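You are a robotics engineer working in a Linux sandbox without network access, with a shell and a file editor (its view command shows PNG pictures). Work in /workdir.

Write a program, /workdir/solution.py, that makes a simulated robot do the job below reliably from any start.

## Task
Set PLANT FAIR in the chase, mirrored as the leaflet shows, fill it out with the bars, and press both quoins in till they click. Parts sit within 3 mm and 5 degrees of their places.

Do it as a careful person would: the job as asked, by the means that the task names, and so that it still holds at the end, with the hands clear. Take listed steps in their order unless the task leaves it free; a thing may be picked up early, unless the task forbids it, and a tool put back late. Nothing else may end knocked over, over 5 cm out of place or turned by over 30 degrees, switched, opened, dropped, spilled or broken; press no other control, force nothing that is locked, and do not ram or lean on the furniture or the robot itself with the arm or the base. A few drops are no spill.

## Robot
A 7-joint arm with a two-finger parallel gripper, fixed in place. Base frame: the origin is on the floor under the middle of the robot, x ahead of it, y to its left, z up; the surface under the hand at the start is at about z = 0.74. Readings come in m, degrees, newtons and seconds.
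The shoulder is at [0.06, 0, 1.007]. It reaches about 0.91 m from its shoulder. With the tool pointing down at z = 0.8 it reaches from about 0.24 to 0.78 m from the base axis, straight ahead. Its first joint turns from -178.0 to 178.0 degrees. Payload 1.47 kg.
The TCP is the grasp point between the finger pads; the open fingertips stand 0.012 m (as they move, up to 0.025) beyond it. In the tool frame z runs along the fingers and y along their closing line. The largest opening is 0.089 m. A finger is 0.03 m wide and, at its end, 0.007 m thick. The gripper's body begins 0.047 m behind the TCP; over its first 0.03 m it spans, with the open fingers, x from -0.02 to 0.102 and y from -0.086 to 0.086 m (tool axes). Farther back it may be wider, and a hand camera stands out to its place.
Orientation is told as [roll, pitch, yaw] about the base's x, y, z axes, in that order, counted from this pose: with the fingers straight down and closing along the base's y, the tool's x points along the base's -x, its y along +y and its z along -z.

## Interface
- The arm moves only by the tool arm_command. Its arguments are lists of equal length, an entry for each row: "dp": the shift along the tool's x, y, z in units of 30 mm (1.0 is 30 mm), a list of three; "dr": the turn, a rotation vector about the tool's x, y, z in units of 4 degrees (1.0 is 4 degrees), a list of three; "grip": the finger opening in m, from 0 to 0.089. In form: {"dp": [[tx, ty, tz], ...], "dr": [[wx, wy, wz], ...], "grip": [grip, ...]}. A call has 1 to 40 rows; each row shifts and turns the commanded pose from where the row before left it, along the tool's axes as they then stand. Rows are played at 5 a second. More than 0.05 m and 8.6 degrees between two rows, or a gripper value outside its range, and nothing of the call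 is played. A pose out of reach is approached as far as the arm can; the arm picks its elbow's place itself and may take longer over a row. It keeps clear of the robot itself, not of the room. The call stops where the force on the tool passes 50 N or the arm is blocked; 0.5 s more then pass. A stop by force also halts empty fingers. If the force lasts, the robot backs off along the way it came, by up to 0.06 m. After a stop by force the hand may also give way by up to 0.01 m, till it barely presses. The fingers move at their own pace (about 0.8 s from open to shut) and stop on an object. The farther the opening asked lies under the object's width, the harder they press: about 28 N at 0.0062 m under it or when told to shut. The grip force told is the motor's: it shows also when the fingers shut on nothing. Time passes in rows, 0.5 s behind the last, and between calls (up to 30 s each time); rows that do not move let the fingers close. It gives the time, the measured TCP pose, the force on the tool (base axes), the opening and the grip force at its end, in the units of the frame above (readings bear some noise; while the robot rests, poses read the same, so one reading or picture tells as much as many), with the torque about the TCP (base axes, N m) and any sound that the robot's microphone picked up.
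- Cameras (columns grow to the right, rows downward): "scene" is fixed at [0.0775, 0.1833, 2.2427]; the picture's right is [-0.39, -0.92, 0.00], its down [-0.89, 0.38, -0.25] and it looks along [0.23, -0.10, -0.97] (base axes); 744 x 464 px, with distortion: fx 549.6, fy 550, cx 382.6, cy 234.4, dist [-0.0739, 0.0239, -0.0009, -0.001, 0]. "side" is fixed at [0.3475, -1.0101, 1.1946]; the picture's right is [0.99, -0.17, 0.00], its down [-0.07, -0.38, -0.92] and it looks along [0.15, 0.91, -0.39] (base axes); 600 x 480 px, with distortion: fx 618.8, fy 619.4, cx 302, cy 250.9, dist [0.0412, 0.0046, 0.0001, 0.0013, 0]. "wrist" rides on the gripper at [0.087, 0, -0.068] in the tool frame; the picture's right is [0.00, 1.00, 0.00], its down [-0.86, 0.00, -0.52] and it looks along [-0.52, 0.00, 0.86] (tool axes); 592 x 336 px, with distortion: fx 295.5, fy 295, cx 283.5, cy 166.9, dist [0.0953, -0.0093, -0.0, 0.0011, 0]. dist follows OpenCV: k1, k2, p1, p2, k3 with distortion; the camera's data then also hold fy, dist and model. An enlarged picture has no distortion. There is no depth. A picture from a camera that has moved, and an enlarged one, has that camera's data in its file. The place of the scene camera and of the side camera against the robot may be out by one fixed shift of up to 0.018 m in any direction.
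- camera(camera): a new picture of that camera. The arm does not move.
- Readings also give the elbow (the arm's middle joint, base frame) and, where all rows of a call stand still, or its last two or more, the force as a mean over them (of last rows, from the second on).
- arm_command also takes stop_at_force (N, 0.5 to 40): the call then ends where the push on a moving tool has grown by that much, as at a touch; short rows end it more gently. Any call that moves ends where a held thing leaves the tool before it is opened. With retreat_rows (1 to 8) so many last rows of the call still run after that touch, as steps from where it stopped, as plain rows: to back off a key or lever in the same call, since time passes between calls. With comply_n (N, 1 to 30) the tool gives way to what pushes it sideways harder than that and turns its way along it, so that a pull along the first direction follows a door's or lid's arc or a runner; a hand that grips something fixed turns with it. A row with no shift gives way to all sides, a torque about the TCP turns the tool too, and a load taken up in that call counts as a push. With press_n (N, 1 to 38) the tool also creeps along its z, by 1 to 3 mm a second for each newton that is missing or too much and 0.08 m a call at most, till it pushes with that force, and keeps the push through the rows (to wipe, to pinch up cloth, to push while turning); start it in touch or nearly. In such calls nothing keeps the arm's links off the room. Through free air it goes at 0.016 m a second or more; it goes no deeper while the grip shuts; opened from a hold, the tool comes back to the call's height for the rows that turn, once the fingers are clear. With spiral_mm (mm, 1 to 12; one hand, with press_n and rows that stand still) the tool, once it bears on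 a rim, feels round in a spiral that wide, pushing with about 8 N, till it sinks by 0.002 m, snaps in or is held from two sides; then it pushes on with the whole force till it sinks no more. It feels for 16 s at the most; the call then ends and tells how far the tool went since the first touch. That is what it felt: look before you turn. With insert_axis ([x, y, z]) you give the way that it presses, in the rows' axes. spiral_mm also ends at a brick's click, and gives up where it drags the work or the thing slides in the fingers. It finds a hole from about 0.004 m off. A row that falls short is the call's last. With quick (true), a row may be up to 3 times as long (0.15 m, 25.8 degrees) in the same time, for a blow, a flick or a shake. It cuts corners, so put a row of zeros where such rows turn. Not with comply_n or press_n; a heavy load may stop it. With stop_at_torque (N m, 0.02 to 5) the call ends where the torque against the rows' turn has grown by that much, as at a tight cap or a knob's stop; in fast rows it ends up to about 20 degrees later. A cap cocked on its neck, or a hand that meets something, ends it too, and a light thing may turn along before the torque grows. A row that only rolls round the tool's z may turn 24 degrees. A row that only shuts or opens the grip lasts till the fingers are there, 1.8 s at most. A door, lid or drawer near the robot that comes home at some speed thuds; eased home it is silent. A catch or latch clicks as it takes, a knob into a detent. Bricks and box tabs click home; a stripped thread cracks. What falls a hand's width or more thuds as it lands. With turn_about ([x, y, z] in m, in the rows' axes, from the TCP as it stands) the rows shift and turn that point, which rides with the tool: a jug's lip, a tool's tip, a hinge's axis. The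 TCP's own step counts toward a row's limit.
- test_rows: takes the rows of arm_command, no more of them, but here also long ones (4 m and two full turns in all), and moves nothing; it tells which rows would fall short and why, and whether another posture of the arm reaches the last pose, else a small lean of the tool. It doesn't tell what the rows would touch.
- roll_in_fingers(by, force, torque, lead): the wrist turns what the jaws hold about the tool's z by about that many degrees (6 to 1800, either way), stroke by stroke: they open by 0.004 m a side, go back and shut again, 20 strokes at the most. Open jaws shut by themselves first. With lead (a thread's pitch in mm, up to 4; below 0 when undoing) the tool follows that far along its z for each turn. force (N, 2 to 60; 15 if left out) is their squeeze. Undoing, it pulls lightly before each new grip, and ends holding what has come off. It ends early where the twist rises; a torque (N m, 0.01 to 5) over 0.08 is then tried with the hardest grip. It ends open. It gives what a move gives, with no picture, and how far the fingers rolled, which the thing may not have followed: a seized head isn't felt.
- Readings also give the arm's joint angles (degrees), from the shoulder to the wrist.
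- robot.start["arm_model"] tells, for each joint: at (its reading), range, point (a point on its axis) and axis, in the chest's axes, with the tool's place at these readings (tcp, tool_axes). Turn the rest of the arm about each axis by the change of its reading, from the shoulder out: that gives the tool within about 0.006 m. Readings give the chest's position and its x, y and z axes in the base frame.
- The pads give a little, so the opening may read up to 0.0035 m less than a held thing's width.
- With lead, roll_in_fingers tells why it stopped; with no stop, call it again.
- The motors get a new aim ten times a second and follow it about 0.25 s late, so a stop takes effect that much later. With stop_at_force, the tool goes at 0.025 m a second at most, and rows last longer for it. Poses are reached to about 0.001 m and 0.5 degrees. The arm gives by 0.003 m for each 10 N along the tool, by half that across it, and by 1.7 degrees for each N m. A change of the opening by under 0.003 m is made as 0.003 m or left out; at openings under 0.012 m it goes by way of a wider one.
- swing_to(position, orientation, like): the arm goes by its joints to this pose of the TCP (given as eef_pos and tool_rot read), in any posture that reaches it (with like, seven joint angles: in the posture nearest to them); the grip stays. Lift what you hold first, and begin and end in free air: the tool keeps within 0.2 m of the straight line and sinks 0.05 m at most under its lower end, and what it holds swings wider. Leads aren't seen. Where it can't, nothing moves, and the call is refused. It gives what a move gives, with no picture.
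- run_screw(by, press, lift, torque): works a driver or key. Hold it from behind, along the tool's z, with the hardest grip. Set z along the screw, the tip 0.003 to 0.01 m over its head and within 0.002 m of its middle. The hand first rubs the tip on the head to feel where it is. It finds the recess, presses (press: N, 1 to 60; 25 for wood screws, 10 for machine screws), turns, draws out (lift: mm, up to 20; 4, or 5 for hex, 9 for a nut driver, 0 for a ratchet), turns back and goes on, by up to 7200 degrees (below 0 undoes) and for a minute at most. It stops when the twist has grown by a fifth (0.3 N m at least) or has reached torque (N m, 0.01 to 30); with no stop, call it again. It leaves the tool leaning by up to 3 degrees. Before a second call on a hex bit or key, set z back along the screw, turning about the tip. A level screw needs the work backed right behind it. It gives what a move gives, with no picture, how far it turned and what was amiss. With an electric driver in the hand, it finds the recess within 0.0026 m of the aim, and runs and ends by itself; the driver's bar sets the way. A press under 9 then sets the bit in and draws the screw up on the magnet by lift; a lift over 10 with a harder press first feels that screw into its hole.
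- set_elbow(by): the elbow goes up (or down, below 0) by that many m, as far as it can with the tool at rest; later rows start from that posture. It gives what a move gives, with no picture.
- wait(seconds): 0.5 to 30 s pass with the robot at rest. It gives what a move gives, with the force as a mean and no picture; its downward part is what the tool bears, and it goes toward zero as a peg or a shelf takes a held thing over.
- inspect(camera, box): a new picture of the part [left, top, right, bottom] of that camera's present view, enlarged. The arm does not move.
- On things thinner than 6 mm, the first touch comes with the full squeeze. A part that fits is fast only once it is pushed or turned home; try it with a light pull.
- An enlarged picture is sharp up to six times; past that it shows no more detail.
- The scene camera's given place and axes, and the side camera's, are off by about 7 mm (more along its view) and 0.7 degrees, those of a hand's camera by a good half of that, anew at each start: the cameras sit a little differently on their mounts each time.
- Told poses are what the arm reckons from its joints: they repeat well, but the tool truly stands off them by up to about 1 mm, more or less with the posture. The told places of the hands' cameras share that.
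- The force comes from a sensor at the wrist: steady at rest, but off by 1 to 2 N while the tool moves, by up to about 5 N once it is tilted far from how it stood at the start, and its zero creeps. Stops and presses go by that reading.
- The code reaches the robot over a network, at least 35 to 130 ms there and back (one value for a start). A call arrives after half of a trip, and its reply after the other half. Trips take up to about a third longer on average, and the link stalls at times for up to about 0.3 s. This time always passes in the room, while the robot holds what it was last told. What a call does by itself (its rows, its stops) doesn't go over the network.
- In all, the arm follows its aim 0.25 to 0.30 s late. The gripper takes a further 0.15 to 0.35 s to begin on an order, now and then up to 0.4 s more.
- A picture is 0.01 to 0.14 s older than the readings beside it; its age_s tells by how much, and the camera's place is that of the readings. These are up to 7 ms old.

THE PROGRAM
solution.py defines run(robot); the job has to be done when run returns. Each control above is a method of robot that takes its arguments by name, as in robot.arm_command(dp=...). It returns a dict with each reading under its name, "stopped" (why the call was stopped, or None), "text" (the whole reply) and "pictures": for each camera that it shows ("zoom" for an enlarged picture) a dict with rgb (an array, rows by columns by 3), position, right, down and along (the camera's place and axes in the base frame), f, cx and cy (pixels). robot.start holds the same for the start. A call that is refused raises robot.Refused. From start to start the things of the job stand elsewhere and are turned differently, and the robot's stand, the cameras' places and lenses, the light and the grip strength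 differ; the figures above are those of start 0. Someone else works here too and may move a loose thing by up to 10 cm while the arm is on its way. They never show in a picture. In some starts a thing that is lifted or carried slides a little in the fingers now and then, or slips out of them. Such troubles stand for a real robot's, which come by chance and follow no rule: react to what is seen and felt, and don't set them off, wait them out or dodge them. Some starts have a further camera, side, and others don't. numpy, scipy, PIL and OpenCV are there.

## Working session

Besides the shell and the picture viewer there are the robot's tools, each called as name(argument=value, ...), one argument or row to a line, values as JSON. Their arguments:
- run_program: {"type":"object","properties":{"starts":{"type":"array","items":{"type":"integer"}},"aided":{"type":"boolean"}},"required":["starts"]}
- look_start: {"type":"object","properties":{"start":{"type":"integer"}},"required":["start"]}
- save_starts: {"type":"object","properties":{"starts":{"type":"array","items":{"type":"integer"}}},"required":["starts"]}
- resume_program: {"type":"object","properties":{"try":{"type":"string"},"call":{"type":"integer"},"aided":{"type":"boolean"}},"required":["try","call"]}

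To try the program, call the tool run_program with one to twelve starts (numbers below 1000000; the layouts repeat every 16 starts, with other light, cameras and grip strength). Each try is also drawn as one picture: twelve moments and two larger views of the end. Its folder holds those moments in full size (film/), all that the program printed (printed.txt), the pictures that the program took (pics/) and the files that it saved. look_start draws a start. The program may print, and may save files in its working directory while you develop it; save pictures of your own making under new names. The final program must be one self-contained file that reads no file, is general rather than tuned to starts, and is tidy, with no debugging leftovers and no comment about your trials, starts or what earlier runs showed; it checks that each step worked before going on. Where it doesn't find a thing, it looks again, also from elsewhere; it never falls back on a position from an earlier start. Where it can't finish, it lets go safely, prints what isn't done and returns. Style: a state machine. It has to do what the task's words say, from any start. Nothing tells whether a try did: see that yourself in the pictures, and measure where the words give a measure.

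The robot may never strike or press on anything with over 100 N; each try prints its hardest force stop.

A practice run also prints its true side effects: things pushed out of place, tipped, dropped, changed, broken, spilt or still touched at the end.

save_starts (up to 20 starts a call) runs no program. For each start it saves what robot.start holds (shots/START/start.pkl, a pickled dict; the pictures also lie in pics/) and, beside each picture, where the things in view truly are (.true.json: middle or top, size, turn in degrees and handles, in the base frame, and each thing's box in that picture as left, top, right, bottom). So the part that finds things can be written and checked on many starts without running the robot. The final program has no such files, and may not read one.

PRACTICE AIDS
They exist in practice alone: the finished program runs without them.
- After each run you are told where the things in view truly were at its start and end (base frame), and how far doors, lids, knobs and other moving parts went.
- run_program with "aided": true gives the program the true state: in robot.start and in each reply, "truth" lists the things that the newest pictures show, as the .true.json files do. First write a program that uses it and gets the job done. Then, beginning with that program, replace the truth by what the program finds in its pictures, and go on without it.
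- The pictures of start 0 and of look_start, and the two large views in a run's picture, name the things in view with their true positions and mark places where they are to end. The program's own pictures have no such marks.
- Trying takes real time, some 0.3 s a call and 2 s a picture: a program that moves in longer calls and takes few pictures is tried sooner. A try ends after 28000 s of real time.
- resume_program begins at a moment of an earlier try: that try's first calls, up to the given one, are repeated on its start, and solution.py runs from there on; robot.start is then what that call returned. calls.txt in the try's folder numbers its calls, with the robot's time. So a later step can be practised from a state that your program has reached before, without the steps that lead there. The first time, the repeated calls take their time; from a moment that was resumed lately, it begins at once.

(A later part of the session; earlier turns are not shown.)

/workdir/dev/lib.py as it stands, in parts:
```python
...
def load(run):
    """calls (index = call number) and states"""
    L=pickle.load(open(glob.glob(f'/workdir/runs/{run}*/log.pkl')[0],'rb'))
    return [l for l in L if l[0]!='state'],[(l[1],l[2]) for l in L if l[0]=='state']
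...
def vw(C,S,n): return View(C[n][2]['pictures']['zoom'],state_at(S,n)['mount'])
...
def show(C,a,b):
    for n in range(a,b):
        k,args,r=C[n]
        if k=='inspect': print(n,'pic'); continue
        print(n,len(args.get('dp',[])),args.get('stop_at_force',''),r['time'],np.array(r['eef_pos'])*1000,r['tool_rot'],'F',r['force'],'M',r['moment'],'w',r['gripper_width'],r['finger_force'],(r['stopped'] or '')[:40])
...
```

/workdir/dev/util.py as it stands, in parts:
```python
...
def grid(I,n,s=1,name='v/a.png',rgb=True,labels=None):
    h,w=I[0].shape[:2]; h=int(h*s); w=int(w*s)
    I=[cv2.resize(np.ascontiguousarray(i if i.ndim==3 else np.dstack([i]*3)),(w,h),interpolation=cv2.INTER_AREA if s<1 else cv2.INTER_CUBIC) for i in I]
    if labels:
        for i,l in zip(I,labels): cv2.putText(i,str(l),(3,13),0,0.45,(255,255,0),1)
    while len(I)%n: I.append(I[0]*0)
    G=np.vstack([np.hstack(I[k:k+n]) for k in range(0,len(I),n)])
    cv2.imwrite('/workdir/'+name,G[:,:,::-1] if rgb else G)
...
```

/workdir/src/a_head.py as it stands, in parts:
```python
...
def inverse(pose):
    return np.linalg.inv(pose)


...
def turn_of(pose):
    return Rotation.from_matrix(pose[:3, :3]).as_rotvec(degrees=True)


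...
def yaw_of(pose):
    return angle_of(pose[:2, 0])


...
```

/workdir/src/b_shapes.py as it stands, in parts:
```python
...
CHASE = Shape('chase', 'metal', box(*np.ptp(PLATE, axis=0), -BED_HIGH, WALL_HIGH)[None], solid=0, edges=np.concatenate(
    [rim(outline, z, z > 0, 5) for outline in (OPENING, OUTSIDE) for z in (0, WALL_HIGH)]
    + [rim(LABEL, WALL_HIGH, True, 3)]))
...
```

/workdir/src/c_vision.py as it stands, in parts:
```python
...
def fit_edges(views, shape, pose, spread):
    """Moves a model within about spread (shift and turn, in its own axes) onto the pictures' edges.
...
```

```bash
cd /workdir && grep -v "^  resect\|^# choose" runs/024_start11/trace.txt | cut -c1-200 | sed -n 1,400p | grep -v "^  seen\|^  grip\|^  down True\|^  at " | tail -n 150
```

```text
  down False 5.9 [-0.2  -1.9  23.24] [-0.   -0.2  -0.11] [0.3, 0.4, 0.7]
  down False 5.9 [-2.92 -2.77 23.14] [0.2  0.3  0.39] [0.0, 0.4, 0.9]
  down False 5.9 [ 1.11  0.19 23.04] [-0.   -0.2  -0.11] [0.3, 0.3, 0.5]
  aside [399.71 -21.09 776.46 -83.16  -0.     0.  ] [ 433.93 -142.84  740.75] [  0.48  -0.16 -14.3 ]
# relocate call 589 t 1027.3
  locate True [('None', 5.64, 1455, 0), ('[-90   0   0]', 4.05, 1454, 0), ('[-90   0   0]', 4.01, 1434, 0)] 0.95
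  located None [-171.64  -82.21   -8.1 ] -14.75 0.0
A set [400.26 -20.93 776.29 -83.82   0.     0.  ] 53.6 12.0
  held [0.87 0.88 0.87] [ 0.07 -0.16  0.01] [ 0. -0. -0.] 42.4
  down False 6.34 [-0.75 -1.45 23.11] [-0.    0.1   0.09] [0.3, 0.6, 0.4]
  down False 6.34 [-1.55 -2.05 23.01] [-0.    0.1   0.09] [0.1, 0.3, 0.6]
  down False 6.34 [-0.85 -1.15 22.81] [-0.    0.1   0.09] [0.0, 0.4, 0.8]
  down False 6.34 [-1.98 -0.62 23.32] [ 0.2  -0.5   0.09] [0.4, 0.3, 0.9]
  down False 6.34 [-0.15 -1.55 22.91] [ 0.    0.1  -0.41] [-0.1, 0.5, 0.6]
  down False 6.34 [-2.06 -2.95 23.01] [-0.    0.1   0.09] [0.1, 0.4, 0.6]
  down False 6.34 [-0.05  0.79 22.81] [-0.1   0.1   0.09] [-0.1, 0.2, 0.6]
  aside [399.52 -21.03 775.99 -83.06  -0.    -0.  ] [ 433.49 -143.15  740.82] [  0.09  -0.11 -14.  ]
# relocate call 624 t 1084.9
  locate True [('None', 5.54, 1450, 0), ('None', 3.71, 1471, 0), ('[-90   0   0]', 3.4, 1444, 0)] 0.94
  located None [-172.15  -82.4    -8.1 ] -14.18 0.0
A set [399.86 -20.99 776.29 -83.19   0.     0.  ] 53.6 12.0
  held [0.88 0.87 0.88] [0.11 0.11 0.03] [0. 0. 0.] 42.0
  down False 6.35 [-0.31 -1.61 22.93] [-0.   -0.    0.19] [0.3, 0.1, 0.7]
  down False 6.35 [-1.81 -1.91 22.83] [ 0.   -0.   -0.31] [0.2, 0.1, 0.8]
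  down False 6.35 [ 0.19 -0.91 22.93] [-0.   -0.    0.19] [0.1, 0.3, 0.5]
  down False 6.35 [-3.01 -0.8  23.13] [-0.   -0.    0.19] [0.1, 0.4, 0.8]
  down False 6.35 [ 0.19 -2.31 22.83] [ 0.   -0.   -0.21] [0.0, 0.3, 0.6]
  down False 6.35 [-2.51 -2.5  22.93] [-0.   -0.    0.19] [0.3, 0.4, 0.9]
  down False 6.35 [ 0.09  0.19 22.83] [ 0.   -0.   -0.31] [-0.2, 0.3, 0.9]
  aside [399.61 -20.99 776.07 -83.44  -0.11   0.09] [ 433.31 -143.88  740.53] [  0.09  -0.11 -14.3 ]
# relocate call 659 t 1142.6
  locate True [('None', 5.62, 1454, 0), ('[-90   0   0]', 4.0, 1442, 0), ('[-90   0   0]', 3.95, 1422, 0)] 0.95
  located None [-172.39  -82.51   -8.1 ] -14.52 0.0
A fetch [399.65 -20.98 767.29  96.47   0.     0.  ] 53.6 3.0
  aside [400.   -21.   767.29  96.45   0.     0.  ] [ 433.8  -143.3   741.11] [  0.    0.  -14.5]
# relocate call 676 t 1175.5
  locate True [('None', 5.56, 1442, 0), ('[-90   0   0]', 4.06, 1458, 0), ('[-90   0   0]', 4.03, 1438, 0)] 0.94
  located None [-171.59  -83.08   -8.1 ] -14.8 0.0
A set [400.62 -21.05 776.29 -83.76   0.     0.  ] 53.6 12.0
  held [0.89 0.88 0.88] [ 0.13 -0.19  0.15] [0. 0. 0.] 42.0
  down False 5.91 [-0.41 -2.   23.35] [ 0.3  -0.2  -0.01] [0.1, 0.6, 0.6]
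  down False 5.91 [-1.8  -1.85 23.25] [-0.1   0.1   0.09] [0.1, 0.6, 0.6]
  down False 5.91 [-0.83 -0.02 23.36] [-0.2  -0.    0.09] [0.1, 0.6, 0.8]
  down False 5.91 [-2.17 -0.7  23.35] [ 0.3  -0.1  -0.41] [0.2, 0.5, 0.6]
  down False 5.91 [ 0.   -2.36 23.15] [-0.1   0.1   0.09] [0.1, 0.5, 0.7]
  down False 5.91 [-2.6  -3.15 23.25] [-0.1   0.1   0.09] [0.1, 0.4, 0.7]
  down False 5.91 [ 0.41  0.14 23.25] [-0.1   0.1   0.09] [0.0, 0.5, 0.7]
  aside [399.76 -20.9  776.45 -83.13  -0.    -0.  ] [ 434.02 -143.31  741.35] [ -0.11  -0.09 -14.  ]
# relocate call 711 t 1231.9
  locate True [('None', 5.62, 1448, 0), ('[-90   0   0]', 4.03, 1453, 0), ('[-90   0   0]', 3.97, 1414, 0)] 0.95
  located None [-171.48  -81.88   -8.1 ] -14.28 0.0
A set [400.29 -20.88 776.29 -83.4    0.     0.  ] 53.6 12.0
  held [0.88 0.88 0.88] [-0.44 -0.27 -0.01] [ 0.  0. -0.] 42.4
  down False 5.81 [-1.07 -1.19 23.19] [ 0.3  -0.1   0.19] [0.0, 0.7, 0.5]
  down False 5.81 [-1.49 -1.74 22.99] [-0.1   0.1   0.19] [0.0, 0.2, 0.8]
  down False 5.81 [-0.99 -0.64 22.99] [-0.1   0.1  -0.31] [0.1, 0.3, 0.8]
  down False 5.81 [-1.69 -0.24 23.39] [-0.1   0.1   0.19] [0.1, 0.4, 0.7]
  down False 5.81 [-0.61 -1.82 23.29] [ 0.1  -0.5  -0.31] [0.0, 0.8, 0.9]
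  down False 5.81 [-2.7  -3.14 23.19] [-0.1   0.1   0.19] [0.0, 0.4, 0.8]
  down False 5.81 [ 0.51 -0.04 23.09] [-0.1   0.1   0.19] [-0.2, 0.3, 0.9]
  aside [399.84 -21.   776.51 -82.91   0.     0.  ] [ 434.08 -143.38  740.59] [ -0.21  -0.08 -14.  ]
# relocate call 746 t 1288.7
  locate True [('None', 5.62, 1452, 0), ('[-90   0   0]', 4.04, 1457, 0), ('[-90   0   0]', 4.0, 1437, 0)] 0.95
  located None [-171.38  -82.6    -8.1 ] -14.22 0.0
A set [400.65 -20.97 776.29 -83.24   0.     0.  ] 53.6 12.0
  held [0.87 0.87 0.87] [-0.14 -0.09 -0.16] [ 0. -0.  0.] 42.0
  down False 6.03 [-1.15 -1.85 23.14] [ 0.    0.   -0.01] [0.0, 0.4, 0.6]
  down False 6.03 [-1.85 -1.75 22.74] [ 0.    0.   -0.01] [-0.3, 0.0, 1.0]
  down False 6.03 [ 0.15 -0.65 23.04] [ 0.    0.   -0.01] [-0.1, 0.3, 0.6]
  down False 6.03 [-1.95 -0.85 22.74] [ 0.    0.   -0.01] [-0.1, 0.2, 0.9]
  down False 6.03 [-1.05 -1.05 22.84] [ 0.    0.   -0.01] [0.2, 0.1, 0.7]
  down False 6.03 [-2.36 -3.94 22.94] [ 0.    0.   -0.01] [0.3, 0.3, 0.6]
  down False 6.03 [ 0.05  0.65 22.64] [ 0.    0.   -0.01] [-0.1, 0.4, 0.6]
  aside [399.77 -21.01 776.36 -83.17  -0.1   -0.01] [ 433.99 -143.21  740.24] [ -0.3    0.04 -14.2 ]
# relocate call 781 t 1345.1
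  locate True [('None', 5.63, 1441, 0), ('[-90   0   0]', 4.05, 1445, 0), ('[-90   0   0]', 3.93, 1381, 0)] 0.95
  located None [-171.73  -82.61   -8.1 ] -14.44 0.0
A fetch [400.3  -20.96 767.29  96.53   0.     0.  ] 53.6 3.0
  aside [400.   -21.   767.29  96.35   0.     0.  ] [ 433.56 -143.07  740.21] [  0.09  -0.11 -14.6 ]
# relocate call 798 t 1377.6
  locate True [('None', 5.58, 1456, 0), ('[-90   0   0]', 3.97, 1438, 0), ('[-90   0   0]', 3.94, 1420, 0)] 0.94
  located None [-171.89  -82.66   -8.1 ] -14.54 0.0
A set [400.19 -21.01 776.29 -83.53   0.     0.  ] 53.6 12.0
  held [0.88 0.87 0.87] [ 0.02 -0.16  0.18] [0. 0. 0.] 42.0
  down False 6.47 [-1.08 -1.3  23.39] [-0.4   0.2   0.29] [-0.2, 0.4, 0.8]
  down False 6.47 [-1.87 -2.19 23.48] [ 0.1  -0.   -0.21] [-0.3, 0.5, 0.8]
  down False 6.47 [-0.56 -0.49 23.18] [ 0.1  -0.   -0.21] [0.0, 0.2, 0.6]
  down False 6.47 [-1.55 -0.09 23.28] [0.1  0.   0.29] [0.1, 0.4, 0.9]
  down False 6.47 [-0.22 -2.48 23.19] [-0.2  -0.4  -0.21] [0.0, 0.4, 0.5]
  down False 6.47 [-2.92 -2.39 23.18] [0.1  0.1  0.39] [0.0, 0.5, 0.6]
  down False 6.47 [ 0.58  0.11 23.08] [ 0.1   0.1  -0.11] [-0.1, 0.3, 0.4]
  aside [399.55 -20.85 775.92 -83.38   0.01  -0.1 ] [ 433.44 -143.88  741.48] [ -0.1    0.01 -14.1 ]
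# relocate call 833 t 1435.7
  locate True [('None', 5.56, 1459, 0), ('[-90   0   0]', 3.91, 1440, 0), ('[-90   0   0]', 3.87, 1418, 0)] 0.94
  located None [-171.85  -82.97   -8.1 ] -14.85 0.0
A set [400.34 -21.05 776.29 -83.8    0.     0.  ] 53.6 12.0
  held [0.86 0.86 0.87] [ 0.16 -0.08 -0.19] [-0.  0. -0.] 42.0
  down False 5.47 [-0.61 -1.61 23.12] [ 0.2  -0.3  -0.31] [0.0, 0.4, 0.9]
  down False 5.47 [-2.07 -2.   22.91] [-0.1   0.4   0.19] [-0.3, 0.2, 0.5]
  down False 5.47 [-0.81 -0.21 23.12] [ 0.2  -0.3   0.19] [-0.1, 0.3, 0.7]
  down False 5.47 [-1.8  -0.83 22.81] [-0.3   0.   -0.31] [-0.2, 0.2, 0.8]
  down False 5.47 [ 0.56 -1.94 22.71] [-0.    0.2   0.19] [0.3, 0.0, 0.8]
  down False 5.47 [-2.9  -2.38 22.82] [ 0.4  -0.   -0.31] [-0.1, 0.5, 0.8]
  down False 5.47 [ 0.22  0.27 23.01] [-0.3  -0.2   0.29] [0.3, 0.2, 0.7]
  aside [399.7  -21.1  776.99 -82.74  -0.21   0.07] [ 433.85 -142.6   740.41] [ -0.02  -0.2  -13.5 ]
# relocate call 868 t 1492.6
  locate True [('None', 5.58, 1438, 0), ('[-90   0   0]', 4.04, 1458, 0), ('[-90   0   0]', 4.0, 1439, 0)] 0.95
  located None [-172.1   -82.11   -8.1 ] -13.9 0.0
A set [399.79 -20.94 776.29 -82.95   0.     0.  ] 53.6 12.0
  held [0.84 0.84 0.85] [ 0.09 -0.2   0.24] [-0.  0. -0.] 42.0
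  down False 6.19 [-1.19 -1.51 23.24] [0.1  0.   0.09] [0.0, 0.6, 0.9]
  down False 6.19 [-1.49 -2.31 23.04] [0.1  0.   0.09] [-0.2, 0.3, 0.6]
  down False 6.19 [-0.39 -0.31 23.04] [0.1  0.   0.09] [0.0, 0.3, 0.5]
  down False 6.19 [-1.79 -0.71 23.14] [0.1  0.   0.09] [-0.2, 0.7, 0.9]
  down False 6.19 [-0.37 -1.85 23.35] [-0.6  -0.2  -0.41] [-0.1, 0.2, 0.5]
  down False 6.19 [-2.29 -2.71 23.14] [0.1  0.   0.09] [-0.1, 0.4, 0.6]
  down False 6.19 [ 0.21 -0.01 23.14] [0.1  0.   0.09] [-0.2, 0.3, 0.8]
  aside [399.8  -21.   776.26 -83.01  -0.12   0.19] [ 433.63 -143.93  740.54] [  0.01   0.1  -14.2 ]
# relocate call 903 t 1548.7
  locate True [('None', 5.63, 1455, 0), ('[-90   0   0]', 4.01, 1452, 0), ('[-90   0   0]', 3.97, 1432, 0)] 0.95
  located None [-172.21  -82.82   -8.1 ] -14.58 0.0
A fetch [399.93 -21.02 767.29  96.43   0.     0.  ] 53.6 3.0
  aside [400.   -21.   767.29  96.45   0.     0.  ] [ 433.21 -143.68  740.81] [  0.02   0.2  -14.2 ]
# relocate call 920 t 1580.7
  locate True [('None', 5.64, 1456, 0), ('[-90   0   0]', 4.03, 1438, 0), ('[-90   0   0]', 3.96, 1403, 0)] 0.95
  located None [-171.95  -82.96   -8.1 ] -14.8 0.0
A set [400.24 -21.05 776.29 -83.75   0.     0.  ] 53.6 12.0
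  held [0.87 0.87 0.87] [-0.02 -0.72 -0.4 ] [ 0.  0. -0.] 42.0
  down False 5.4 [-0.83 -1.94 22.6 ] [-0.1   0.2   0.09] [-0.4, 0.2, 0.6]
  down False 5.4 [-1.54 -1.14 22.91] [ 0.2  -0.4   0.09] [-0.4, 0.4, 0.6]
  down False 5.4 [-0.82 -0.64 22.7 ] [-0.1   0.2  -0.41] [-0.4, 0.3, 0.3]
  down False 5.4 [-1.42 -0.67 22.5 ] [-0.    0.2   0.09] [0.0, 0.1, 0.2]
  down False 5.4 [-0.44 -1.64 22.71] [ 0.2  -0.4   0.09] [-0.5, 0.4, 0.6]
  down False 5.4 [-2.63 -3.17 22.5 ] [-0.    0.2   0.09] [-0.3, 0.2, 0.6]
  down False 5.4 [ 0.43  0.23 22.71] [-0.3  -0.2  -0.01] [-0.1, 0.4, 0.3]
  aside [399.6  -20.99 777.   -83.15  -0.1   -0.01] [ 433.31 -144.27  740.71] [ -0.3    0.04 -14.1 ]
# relocate call 955 t 1638.5
  locate True [('None', 5.62, 1448, 0), ('[-90   0   0]', 4.09, 1460, 0), ('[-90   0   0]', 4.05, 1440, 0)] 0.95
  located None [-172.54  -83.55   -8.1 ] -14.33 0.0
A set [399.91 -21.16 776.29 -83.17   0.     0.  ] 53.6 12.0
  held [0.83 0.83 0.84] [0.   0.02 0.03] [-0.  0.  0.] 42.4
  down False 6.36 [-0.57 -1.48 23.23] [0.   0.   0.29] [-0.4, 0.4, 0.4]
  down False 6.36 [-2.17 -1.88 23.03] [ 0.    0.   -0.31] [-0.4, 0.5, 0.7]
  down False 6.36 [ 0.13 -0.32 23.13] [0.1  0.   0.19] [-0.7, 0.2, 0.7]
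  down False 6.36 [-1.97 -0.38 23.23] [ 0.    0.   -0.31] [-0.7, 0.2, 0.6]
  down False 6.36 [-0.17 -2.28 23.23] [0.   0.   0.19] [-0.3, 0.3, 0.3]
  down False 6.36 [-3.07 -3.08 23.03] [0.   0.   0.19] [-0.5, 0.3, 0.4]
  down False 6.36 [ 0.73  0.51 23.23] [ 0.    0.   -0.21] [-0.6, 0.2, 0.6]
  aside [399.85 -20.96 776.07 -83.41  -0.05   0.4 ] [ 434.15 -143.92  740.33] [ -0.31  -0.06 -14.6 ]
# relocate call 990 t 1694.2
```

```bash
cd /workdir && grep -v "^  resect\|^# choose" runs/024_start11/trace.txt | cut -c1-170 | awk '/^reglet/{f=1} f' | head -62
```

```text
reglet set [679.32 -35.84 768.59  39.14   0.     0.  ] 24.6 3.0
  seen 0.93 [0.1  0.02 0.  ] -0.23
reglet set [679.38 -35.83 768.59  38.9    0.     0.  ] 24.6 3.0
  grip 12.8 12.6 [-0.07 -0.52 -0.31] [-0.2, 0.0, 0.2]
  gripped 0.63 0.92 [-0.67  0.33  0.  ]
  held [0.84 0.84 0.83] [-0.28 -0.22 -0.37] [-0. -0.  0.] 12.8
  down True 0.4 [-18.33  -1.74   0.33] [-0.2  -0.    0.19] [-0.2, 0.3, 0.1]
  at [-18.58   0.41   0.03] [ 0.3  -0.1  -0.21] [-0.4, -1.4, 0.1] False
  push True [-0.58 -0.38 -0.8 ] [-1.3, 0.7, 0.4]
  check long metal bar 0.81 0.9 0.97 [1.42 0.82 0.  ] -0.02 1.05 1.99
  check T 0.82 0.84 0.95 [1.17 1.45 0.  ] 0.07 1.57 3.94
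  check N 0.8 0.82 0.93 [0.99 1.81 0.  ] -0.32 0.67 2.2
  check A 0.77 0.83 0.94 [1.2  1.26 0.  ] -0.36 1.2 5.11
  check L 0.82 0.89 0.95 [1.2  0.99 0.  ] -0.48 1.52 5.1
  check reglet 0.85 0.89 0.95 [1.24 0.14 0.  ] -0.02 2.08 1.02
flower fetch [699.9    2.91 768.49  95.44   0.     0.  ] 32.6 3.0
  seen 0.88 [ 0.58 -0.59  0.  ] -0.38
flower fetch [699.38   2.86 768.49  95.11   0.     0.  ] 32.6 3.0
  grip 20.8 20.6 [-0.36  0.04  0.09] [-0.1, 0.3, 0.3]
  aside [500.    18.   768.49  95.08   0.     0.  ] [535.51 153.94 740.41] [ -0.26  -0.21 -66.9 ]
# relocate call 293 t 501.5
  locate True [('None', 4.51, 876, 0), ('None', 4.45, 858, 0), ('[90  0  0]', 3.24, 859, 0)] 0.95
  located None [-69.44 214.8   -8.1 ] 112.48 0.0
flower set [493.76  17.93 776.29   4.55   0.     0.  ] 53.6 12.0
  grip 42.4 41.6 [-0.42 -0.47  0.29] [-0.2, 0.5, 0.5]
  gripped 0.68 0.89 [0.05 0.63 0.  ]
  held [0.86 0.86 0.87] [-0.15 -0.15 -0.15] [-0.  0. -0.] 42.4
  down True 6.17 [-0.93 -1.05  6.73] [-0.1  -0.2  -0.11] [0.1, 0.3, 0.2]
  at [0.55 0.35 6.33] [-0.1   0.   -0.11] [-1.8, 0.2, -0.2] False
  check flower 0.78 0.84 0.96 [ 0.19 -0.16  0.  ] -0.8 -1.21 1.96
R set [579.19  31.79 776.29 -26.55   0.     0.  ] 53.6 12.0
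  seen 0.94 [-0.36 -0.65  0.  ] -0.02
R set [579.61  31.73 776.29 -26.51   0.     0.  ] 53.6 12.0
  grip 42.0 41.6 [ 0.    0.45 -0.21] [0.1, 0.5, 0.1]
  gripped 0.65 0.78 [0.16 0.11 0.  ]
  held [0.83 0.84 0.83] [ 0.1  -0.12  0.03] [ 0. -0.  0.] 42.0
  down True 5.96 [-1.22 -1.65  5.64] [ 0.1  -0.   -0.01] [0.0, 0.3, 0.0]
  at [0.82 0.64 5.84] [ 0.1   0.1  -0.01] [-1.1, -0.2, 0.1] False
  check R 0.8 0.84 0.94 [0.85 0.2  0.  ] 0.07 -0.52 8.23
I fetch [581.59  14.7  768.58 160.04   0.     0.  ] 25.6 3.0
  seen 0.85 [-0.19  0.09  0.  ] -0.47
I fetch [581.74  14.68 768.58 159.58   0.     0.  ] 25.6 3.0
  grip 14.0 13.6 [ 0.4  -0.4   0.58] [0.1, 0.5, 0.3]
  aside [540.    15.   768.58 159.64   0.     0.  ] [581.75 139.6  740.62] [  0.15  -0.01 174.7 ]
# relocate call 354 t 609.4
  locate True [('None', 3.83, 762, 0), ('None', 3.77, 743, 0), ('[-90   0   0]', 2.69, 745, 0)] 0.94
  located None [-22.94 200.07  -8.1 ] 175.04 0.0
I set [537.19  14.01 776.29  71.03   0.     0.  ] 53.6 12.0
  grip 42.0 41.6 [ 0.46 -0.54 -0.61] [0.2, 0.4, 0.5]
  gripped 0.75 0.82 [ 0.06 -1.02  0.  ]
  held [0.89 0.89 0.89] [-0.22 -0.24 -0.15] [0. 0. 0.] 42.0
  down True 5.48 [-1.43 -1.31  5.46] [ 0.1  -0.1   0.09] [0.0, 0.4, 0.1]
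  at [0.61 0.72 5.25] [ 0.   -0.    0.09] [-1.1, -0.8, 0.3] False
  check L 0.81 0.88 0.94 [0.85 1.27 0.  ] -0.47 1.27 6.49
  check reglet 0.76 0.82 0.97 [0.73 0.6  0.  ] 0.02 1.56 0.84
  check R 0.8 0.81 0.94 [0.67 1.74 0.  ] 0.81 -0.02 0.94
  check I 0.81 0.85 0.96 [0.64 1.31 0.  ] -0.56 0.88 2.88
A set [578.12  20.61 776.29  -7.66   0.     0.  ] 53.6 12.0
  seen 0.95 [0.18 0.17 0.  ] 0.02
A set [578.26  20.59 776.29  -7.62   0.     0.  ] 53.6 12.0
  grip 42.0 41.6 [0.03 0.7  0.19] [0.2, 0.5, 0.2]
  gripped 0.69 0.89 [-0.16 -0.03  0.  ]
```

```bash
cd /workdir && sed -n 128,172p runs/024_start8/trace.txt | cut -c1-190; echo ...; sed -n 278,318p runs/024_start8/trace.txt | cut -c1-190; grep -B6 -A3 SETBACK runs/024_start10/trace.txt | cut -c1-190
```

```text
# choose call 266 t 458.4
reglet set [679.6  -54.3  767.79 -87.17   0.     0.  ] 24.6 3.0
  grip 12.8 12.6 [0.12 0.6  0.49] [0.5, 0.0, -0.3]
  gripped 0.61 0.86 [0.62 0.08 0.  ]
  held [0.88 0.88 0.9 ] [-0.21 -0.19  0.24] [0. 0. 0.] 12.8
  down True 0.4 [-17.36  -0.92   0.95] [-0.3  -0.2   0.01] [0.4, 0.4, -0.2]
  at [-17.97   0.58   0.75] [-0.3  -0.2   0.01] [0.3, 0.5, -0.3] False
  push True [-0.22 -0.18 -0.4 ] [-1.8, 0.7, 0.3]
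  check long metal bar 0.83 0.93 0.97 [0.95 0.62 0.  ] 0.07 0.74 3.41
  check short metal bar 0.76 0.87 0.93 [-0.09  1.31  0.87] 0.09 0.87 3.08
  check A 0.77 0.86 0.93 [1.02 0.86 0.  ] -0.04 1.05 6.67
  check L 0.79 0.89 0.94 [1.63 4.2  1.75] -0.08 1.75 8.15
MISPLACED L
# relocate call 291 t 504.7
  locate True [('None', 2.64, 419, 0), ('[90  0  0]', 2.49, 437, 0), ('[90  0  0]', 2.35, 411, 0)] 0.83
  locate False [('None', 2.81, 470, 7), ('None', 2.64, 419, 0), ('[90  0  0]', 2.49, 437, 0)] 0.91
  located None [ 25.46 -31.87   1.45] -0.52 7.03
# choose call 297 t 514.2
NO GRASP L
# search call 297 t 514.2
stock 15 AEFIRffllss [(array([ 249.5, -173. ]), array([14.,  7.])), (array([ 696.5, -675.5]), array([104.56,  74.61])), (array([ 984.1, -336.3]), array([21.02, 12.07])), (array([1037.,  134.
# choose call 321 t 552.3
# relocate call 321 t 552.3
SETBACK it found no way there; nothing moved
# recover call 325 t 561.7
# relocate call 327 t 564.8
  locate True [('None', 2.7, 422, 0), ('[90  0  0]', 2.56, 447, 0), ('[90  0  0]', 2.52, 437, 0)] 0.84
  locate False [('None', 2.75, 475, 8), ('None', 2.7, 422, 0), ('None', 2.68, 409, 8)] 0.91
  located None [ 25.36 -31.65   1.38] 0.31 7.74
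# choose call 333 t 573.6
NO GRASP L
# search call 333 t 573.6
stock 12 AEFIRffllss [(array([ 245.5, -178. ]), array([12.,  7.]))]
# choose call 357 t 607.4
# relocate call 357 t 607.4
SETBACK it found no way there; nothing moved
# recover call 361 t 615.4
# relocate call 363 t 618.2
  locate True [('None', 2.69, 420, 0), ('[90  0  0]', 2.55, 443, 0), ('[90  0  0]', 2.5, 422, 0)] 0.84
  locate False [('None', 2.69, 420, 0), ('None', 2.55, 451, 8), ('[90  0  0]', 2.55, 443, 0)] 0.84
  located None [ 24.24 -35.28   0.  ] 0.31 0.0
  check long metal bar 0.83 0.89 0.97 [ 0.77 -0.29  0.  ] 0.01 -0.15 4.01
  check A 0.79 0.85 0.93 [0.69 0.64 0.  ] -0.33 0.35 7.87
  check L 0.82 0.91 0.94 [0.67 0.71 0.  ] 0.29 1.12 7.61
# choose call 375 t 642.8
...
short wooden bar set [377.36 -15.08 774.24 -21.05   0.     0.  ] 28.6 9.5
  seen 0.95 [0.01 0.03 0.  ] 0.04
# choose call 542 t 928.2
short wooden bar set [377.34 -15.08 774.24 -21.01   0.     0.  ] 28.6 9.5
  grip 16.8 16.6 [-0.29  0.36  0.34] [0.8, 0.2, -0.3]
  gripped 0.74 0.9 [ 0.32 -0.15  0.  ]
  held [0.7  0.74 0.82] [0.5  0.07 1.14] [ 0. -0.  0.] 16.8
  down True 16.31 [ 0.53 -1.98 18.74] [ 0.   -0.2   0.01] [0.6, 0.1, -0.7]
  at [ 0.3   1.09 17.83] [0.3  0.2  0.01] [0.4, 0.2, 2.0] False
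  check short metal bar 0.82 0.88 0.92 [-0.02  1.14  0.86] -0.0 2.26 3.78
  check A 0.77 0.84 0.92 [0.79 0.82 0.  ] 0.16 0.53 7.65
  check P 0.73 0.84 0.92 [0.73 1.69 1.65] 0.11 1.65 0.69
  check I 0.84 0.91 0.92 [0.81 1.2  0.  ] -0.7 1.83 9.38
  check short wooden bar 0.46 0.63 0.6 [0.73 3.31 3.43] 0.07 3.43 5.18
MISPLACED short wooden bar
# relocate call 561 t 955.2
  locate True [('None', 3.17, 2039, 0)] 0.55
  locate False [('None', 3.51, 2521, 42), ('None', 2.6, 2039, 0)] 0.91
  located None [-12.25 -79.71  14.38] -179.99 41.7
# choose call 567 t 964.5
short wooden bar fetch [559.29 -16.87 796.31 -96.34 -18.7    2.01] 78.6 15.18
  grip 0.0 16.6 [ 2.53 -1.32 -2.13] [1.6, -3.9, 1.7]
SETBACK the fingers missed the short wooden bar
# recover call 572 t 978.4
# relocate call 575 t 984.1
  locate True [('None', 4.06, 1778, 0)] 0.86
  located None [-13.2  -83.86   0.  ] 179.93 0.0
  check short metal bar 0.81 0.87 0.94 [-0.13  1.17  0.86] -0.05 -0.04 2.15
  check A 0.76 0.83 0.93 [0.71 0.34 0.  ] -0.83 0.19 6.37
  check short wooden bar 0.84 0.9 0.98 [-0.39 -0.58  0.  ] -0.1 1.15 2.43
# choose call 587 t 999.3
long quoin turn [404.65 -33.11 761.51 -30.38 -17.25  10.12] 89.0 6.07
  seen 0.95 [-0.32  0.16  0.  ] -0.1
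# choose call 591 t 1005.8
long quoin turn [404.34 -33.14 761.51 -30.46 -17.24  10.14] 89.0 6.07
  grip 80.0 78.8 [-0.38 -0.03 -1.02] [0.8, -0.2, -0.4]
# relocate call 598 t 1022.3
SETBACK it found no way there; nothing moved
# recover call 602 t 1027.7
# relocate call 604 t 1030.8
SETBACK it found no way there; nothing moved
# choose call 616 t 1056.1
NO GRASP reglet
# search call 616 t 1056.1
stock 3 E [(array([ 457.5, -634. ]), array([39., 20.])), (array([835.5, 600. ]), array([6.36, 6.36]))]
# choose call 640 t 1078.6
# relocate call 640 t 1078.6
SETBACK it found no way there; nothing moved
# recover call 644 t 1086.5
# relocate call 646 t 1089.5
  locate True [('None', 3.79, 1687, 0), ('[-90   0   0]', 3.19, 1570, 0), ('[-90   0   0]', 3.17, 1570, 0)] 0.8
```

```bash
cd /workdir && grep -v "^  resect\|^# choose" runs/024_start11/trace.txt | cut -c1-170 | awk '/^reglet/{f=1} f' | sed -n 63,85p; cat > /tmp/t.py <<'EOF'
exec(open('/workdir/dev/lib.py').read())
C,S=load('024_start11')
ch=[(k,s['call'],s['slot']) for k,(n,s) in enumerate(S) if n in('check','insert')]
print([(S[k][0][0],c,s) for k,c,s in ch][-24:])
prev=None
for n,c in enumerate(C):
    T=c[2].get('truth') or []
    d={}
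    for t in T:
        if abs(t['centre'][0]-.6)<.08 and abs(t['centre'][1]+.06)<.1 and t['centre'][2]<0.765 and any(w in t['name'] for w in (' r ',' i ',' p ','flower')): d[t['name'][-7:]]=t['centre'][:2]
    if len(d)==4 and d!=prev: print(n,d); prev=d
EOF
python3 /tmp/t.py
```

```text
  held [0.87 0.87 0.88] [-0.28  0.07 -0.17] [ 0.  0. -0.] 42.0
  down True 6.14 [-1.71 -1.33  6.33] [ 0.2  -0.2   0.09] [0.1, 0.2, 0.2]
  at [0.24 0.51 5.83] [ 0.1   0.2  -0.11] [-2.9, 0.1, 1.0] False
  check long metal bar 0.76 0.89 0.95 [ 0.77  0.13 -1.13] -0.01 -1.13 1.79
  check short metal bar 0.84 0.93 0.97 [0.32 0.91 0.  ] 0.09 -1.22 2.14
  check T 0.78 0.84 0.94 [ 0.8 -0.   0. ] -0.1 -1.58 2.29
  check N 0.77 0.83 0.91 [0.85 0.44 0.  ] -0.14 -1.21 2.3
  check A 0.73 0.83 0.95 [ 2.1  -1.29 -1.38] -0.18 -1.38 5.79
MISPLACED A
# relocate call 402 t 690.6
  locate True [('None', 3.75, 1047, 0), ('[-90   0   0]', 3.3, 966, 0), ('[-90   0   0]', 3.29, 948, 0)] 0.72
  locate False [('None', 5.04, 1426, 6), ('[-90   0   0]', 4.1, 1447, 8), ('[  0 -90   0]', 4.08, 1366, 88)] 0.92
  located None [-32.41 -10.68   0.36] -0.7 6.13
A drag [518.47  -7.98 798.77   7.28   0.     0.  ] 0.0 0.0
  dragged True [ 1.54 -0.1   2.97] [0.7, 1.0, 3.7]
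# relocate call 415 t 729.7
  locate True [('None', 5.52, 1499, 0), ('[-90   0   0]', 4.03, 1518, 0), ('[-90   0   0]', 4.01, 1501, 0)] 0.93
  located None [-40.78 -53.55   0.  ] -0.16 0.0
A fetch [517.39 -12.72 786.89 102.56   0.     0.  ] 67.6 14.5
  grip 42.0 41.6 [ 0.1   1.1  -1.71] [0.9, 0.2, 3.8]
  aside [400.   -18.   778.79 102.58   0.     0.  ] [ 441.07 -123.44  741.81] [ 0.1 -0.1 -5.4]
# relocate call 432 t 765.9
  locate True [('None', 5.62, 1447, 0), ('[-90   0   0]', 4.06, 1447, 0), ('[-90   0   0]', 4.0, 1426, 0)] 0.95
[('c', 272, 'reglet'), ('i', 308, 'flower'), ('c', 313, 'flower'), ('i', 330, 'R'), ('c', 335, 'R'), ('i', 369, 'I'), ('c', 374, 'I'), ('i', 391, 'A'), ('c', 396, 'A'), ('i', 447, 'A'), ('i', 482, 'A'), ('i', 517, 'A'), ('i', 569, 'A'), ('i', 604, 'A'), ('i', 639, 'A'), ('i', 691, 'A'), ('i', 726, 'A'), ('i', 761, 'A'), ('i', 813, 'A'), ('i', 848, 'A'), ('i', 883, 'A'), ('i', 935, 'A'), ('i', 970, 'A'), ('i', 1005, 'A')]
373 {'p block': [0.629, -0.122], 'r block': [0.574, -0.028], 'i block': [0.574, -0.049], 'rnament': [0.574, -0.003]}
426 {'p block': [0.629, -0.122], 'r block': [0.57, -0.028], 'i block': [0.57, -0.049], 'rnament': [0.57, -0.003]}
```

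```bash
cd /workdir && cat > dev/t30.py <<'EOF'
exec(open('/workdir/dev/lib.py').read())
# chase registration of the check views
for run in sys.argv[1:]:
    C,S=load(run)
    for k,(name,st) in enumerate(S[:-1]):
        if name!='check': continue
        V=[vw(C,S,n) for n in range(st['call']+1,S[k+1][1]['call']+1) if C[n][0]=='inspect']
        out=[]
        for v in V:
            p,sc=fit_edges([v],CHASE,st['chase'],(1,1,1,0.2,0.2,0.2)); d=inverse(st['chase'])@p
            p2,sc2=fit_edges([v],CHASE,st['chase'],(1,1,0,0,0,0.2)); d2=inverse(st['chase'])@p2
            out.append(f"{sc:.2f} {d[:3,3]} {turn_of(d)} | {sc2:.2f} {d2[:2,3]} {yaw_of(d2):.2f}")
        print(st['call'],'   '.join(out))
EOF
python3 dev/t30.py 024_start11
```

```text
43 0.87 [0.36 0.23 0.3 ] [ 0.07 -0.13 -0.  ] | 0.85 [0.42 0.18] 0.02   0.85 [-0.26 -0.35  0.25] [-0.09 -0.06  0.02] | 0.84 [-0.19 -0.25] 0.02
88 0.79 [ 0.54  0.13 -0.05] [ 0.07 -0.1   0.03] | 0.79 [0.57 0.12] 0.00   0.79 [-0.16 -0.36  0.73] [-0.16 -0.01 -0.05] | 0.78 [-0.09 -0.13] -0.07
131 0.80 [0.44 0.25 0.2 ] [0.17 0.   0.01] | 0.79 [0.51 0.22] 0.01   0.74 [-0.32  0.06  0.24] [-0.17 -0.04 -0.04] | 0.73 [-0.23  0.09] -0.09
153 0.81 [0.3  0.18 0.25] [ 0.1  -0.04  0.  ] | 0.79 [0.45 0.02] -0.00   0.74 [-0.42  0.1   0.5 ] [-0.14  0.04  0.  ] | 0.72 [-0.27  0.22] -0.03
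175 0.81 [0.39 0.25 0.16] [ 0.11 -0.01 -0.01] | 0.79 [0.45 0.21] 0.01   0.73 [-0.22 -0.04  0.15] [-0.17  0.03 -0.02] | 0.72 [-0.19  0.07] -0.04
197 0.81 [ 0.45  0.2  -0.02] [ 0.1  -0.03  0.01] | 0.80 [0.48 0.19] 0.01   0.73 [-0.08  0.04  0.46] [-0.19 -0.07 -0.05] | 0.72 [-0.12  0.14] -0.05
221 0.80 [0.54 0.13 0.12] [0.08 0.   0.01] | 0.78 [0.48 0.04] 0.01   0.74 [-0.6   0.19  0.32] [-0.1   0.05 -0.02] | 0.73 [-0.72  0.33] -0.05
243 0.79 [0.32 0.08 0.26] [ 0.22 -0.06  0.04] | 0.78 [0.4  0.04] -0.00   0.73 [ 0.02 -0.47  0.52] [-0.11 -0.07 -0.08] | 0.71 [ 0.09 -0.33] -0.13
272 0.79 [0.44 0.12 0.33] [ 0.09 -0.09  0.02] | 0.79 [ 0.6  -0.04] -0.02   0.74 [0.11 0.54 0.9 ] [-0.08 -0.16  0.02] | 0.71 [0.31 0.73] -0.02
313 0.80 [ 0.38  0.32 -0.05] [ 0.08 -0.   -0.  ] | 0.79 [0.42 0.44] 0.01   0.74 [-0.18  0.01  0.18] [-0.15  0.06  0.  ] | 0.72 [-0.05  0.26] -0.04
335 0.80 [0.22 0.14 0.23] [ 0.04 -0.   -0.02] | 0.79 [ 0.25 -0.01] 0.02   0.73 [-0.04 -0.14  0.29] [-0.11 -0.   -0.03] | 0.72 [-0.01 -0.09] -0.05
374 0.80 [0.29 0.41 0.37] [ 0.13 -0.   -0.  ] | 0.78 [0.49 0.19] 0.01   0.74 [-0.4   0.69  0.27] [-0.08 -0.13  0.05] | 0.73 [-0.28  0.8 ] 0.04
396 0.81 [ 0.14  0.16 -0.21] [ 0.04  0.06 -0.01] | 0.79 [0.22 0.23] 0.01   0.74 [-0.06 -0.85  0.23] [-0.18 -0.09 -0.09] | 0.72 [-0.01 -0.71] -0.09
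```

```bash
cd /workdir && cat > /tmp/t.py <<'EOF'
exec(open('/workdir/dev/lib.py').read())
C,S=load('024_start11')
ns=[n for n in range(374,432) if C[n][0]=='inspect']; print(ns); show(C,385,402); show(C,408,428)
grid([vw(C,S,n).rgb.astype('uint8') for n in ns if vw(C,S,n).focal>400][:8],2,1)
EOF
python3 /tmp/t.py
```

```text
[378, 380, 384, 388, 391, 400, 402, 406, 408, 419, 421]
385 7  662.7 [601.4 203.9 808.3] [0.0, -0.1, -167.1] F [0.3, 0.3, 0.3] M [-0.05, 0.04, -0.01] w 0.0536 0.1 
386 11 4.0 665.5 [601.5 202.7 776. ] [0.0, -0.2, -167.1] F [0.1, 0.3, 0.1] M [-0.06, 0.02, -0.01] w 0.0536 0.2 
387 5  667.9 [601.5 202.7 776.1] [0.0, -0.2, -167.1] F [0.2, 0.5, 0.2] M [-0.09, 0.03, -0.02] w 0.042 27.4 
388 pic
389 4  669.4 [601.2 202.5 818.2] [0.0, -0.2, -167.1] F [0.3, 0.4, -0.2] M [-0.07, 0.05, -0.01] w 0.042 27.5 
390 17  673.4 [574.4 -75.4 818.4] [0.0, -0.5, -89.8] F [0.2, 0.3, -0.1] M [-0.06, 0.03, -0.01] w 0.042 27.6 
391 pic
392 3  674.8 [572.2 -75.2 810.5] [0.2, 0.0, -89.8] F [0.1, 0.3, 0.2] M [-0.06, 0.02, -0.01] w 0.042 27.5 
393 10 3 677.4 [572.5 -75.4 790.7] [0.2, 0.0, -89.8] F [0.1, 0.2, 0.2] M [-0.03, 0.03, -0.01] w 0.042 27.6 
394 6 5 679.2 [574.7 -73.5 790.2] [-0.2, -0.1, -90.0] F [-2.9, 0.1, 1.0] M [-0.08, 0.08, -0.07] w 0.042 27.8 
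395 5  681.2 [575.1 -73.2 790.8] [-0.2, -0.1, -90.0] F [0.2, 0.5, 0.4] M [-0.09, 0.03, -0.01] w 0.0472 0.0 
396 3  682.6 [575.6 -73.  823. ] [-0.2, -0.1, -90.0] F [0.4, 0.2, 0.2] M [-0.05, 0.07, -0.01] w 0.0472 0.0 
397 4  684.0 [576.1 -73.1 950.5] [-0.1, -0.1, -89.9] F [0.1, 0.2, 0.3] M [-0.02, 0.02, -0.01] w 0.0888 0.1 
398 0  686.7 [ 533.3   43.3 1060. ] [-0.2, 0.1, -176.8] F [0.2, 0.2, 0.1] M [-0.04, 0.04, 0.0] w 0.0888 0.0 
399 7  688.7 [ 534.2   44.1 1058.6] [19.1, 19.9, -173.2] F [0.2, 0.5, 0.2] M [-0.06, 0.03, -0.04] w 0.0888 0.0 
400 pic
401 0  690.6 [ 533.7 -163.7 1059. ] [-19.3, 20.1, 173.4] F [0.2, 0.2, -0.3] M [-0.03, 0.02, -0.01] w 0.0888 0.1 
408 pic
409 5  715.8 [ 534.  -163.3 1059.7] [-0.2, 0.1, 176.4] F [0.5, 0.3, 0.0] M [-0.06, 0.08, -0.01] w 0.0 22.4 
410 0  717.8 [573.8 -72.7 950.9] [0.0, 0.0, 179.5] F [0.3, 0.0, 0.0] M [-0.01, 0.05, -0.01] w 0.0 22.8 
411 6  719.6 [572.8 -72.  829.4] [0.0, -0.1, 178.9] F [0.2, 0.2, 0.1] M [-0.04, 0.03, -0.01] w 0.0 22.5 
412 16 2 722.9 [572.5 -71.6 795.9] [0.0, -0.1, 179.4] F [-1.4, 0.2, 4.2] M [-0.03, 0.0, -0.01] w 0.0 22.4 stopped in row 14: the force on the tool
413 6  724.7 [572.9 -71.7 795.8] [0.0, 0.0, 179.5] F [-1.7, 0.4, 4.6] M [-0.04, 0.07, 0.0] w 0.0 22.0 
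414 16 8 728.5 [ 563.6 -114.4  795.8] [-0.1, 0.2, 179.5] F [0.7, 1.0, 3.7] M [-0.01, 0.07, -0.01] w 0.0 22.3 
415 3  729.7 [ 563.2 -114.9  825.1] [0.0, 0.1, 179.5] F [0.3, 0.2, -0.1] M [-0.04, 0.05, -0.01] w 0.0 22.4 
416 4  731.2 [ 562.7 -114.9  950.7] [-0.1, 0.2, 179.4] F [0.6, 0.0, 0.3] M [-0.02, 0.06, -0.02] w 0.0888 0.1 
417 0  733.1 [ 533.9   42.1 1058.9] [0.1, 0.1, -176.8] F [0.4, 0.2, 0.1] M [-0.05, 0.07, 0.0] w 0.0888 0.1 
418 7  735.9 [ 533.6   43.8 1059.3] [19.2, 19.8, -173.2] F [0.4, 0.4, 0.0] M [-0.07, 0.04, -0.05] w 0.0888 0.1 
419 pic
420 0  738.7 [ 533.  -162.9 1059.3] [-19.0, 20.0, 173.0] F [0.3, 0.1, 0.1] M [-0.03, 0.06, 0.01] w 0.0888 0.1 
421 pic
422 5  744.7 [ 533.6 -163.7 1059.6] [-0.2, 0.0, 176.4] F [0.7, 0.3, 0.1] M [-0.05, 0.11, -0.01] w 0.068 0.1 
423 0  747.2 [ 565.1 -113.2  950.1] [0.0, -0.1, -89.9] F [0.5, 0.0, -0.1] M [0.0, 0.08, 0.0] w 0.068 0.1 
424 6  749.8 [ 564.2 -114.3  818.8] [-0.1, 0.0, -90.5] F [0.3, 0.1, 0.0] M [-0.03, 0.05, -0.01] w 0.068 0.0 
425 10 4.0 752.4 [ 565.2 -113.3  786.7] [-0.1, 0.0, -90.0] F [0.4, 0.2, 0.4] M [-0.04, 0.07, -0.01] w 0.068 0.0 
426 5  754.6 [ 565.8 -113.8  788.6] [0.3, -0.1, -90.1] F [0.9, 0.2, 3.8] M [-0.01, 0.11, -0.01] w 0.042 27.7 
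427 3  755.9 [ 565.8 -114.   820.7] [0.2, 0.0, -90.0] F [0.4, -0.1, -0.4] M [0.0, 0.06, -0.01] w 0.042 27.6 
```

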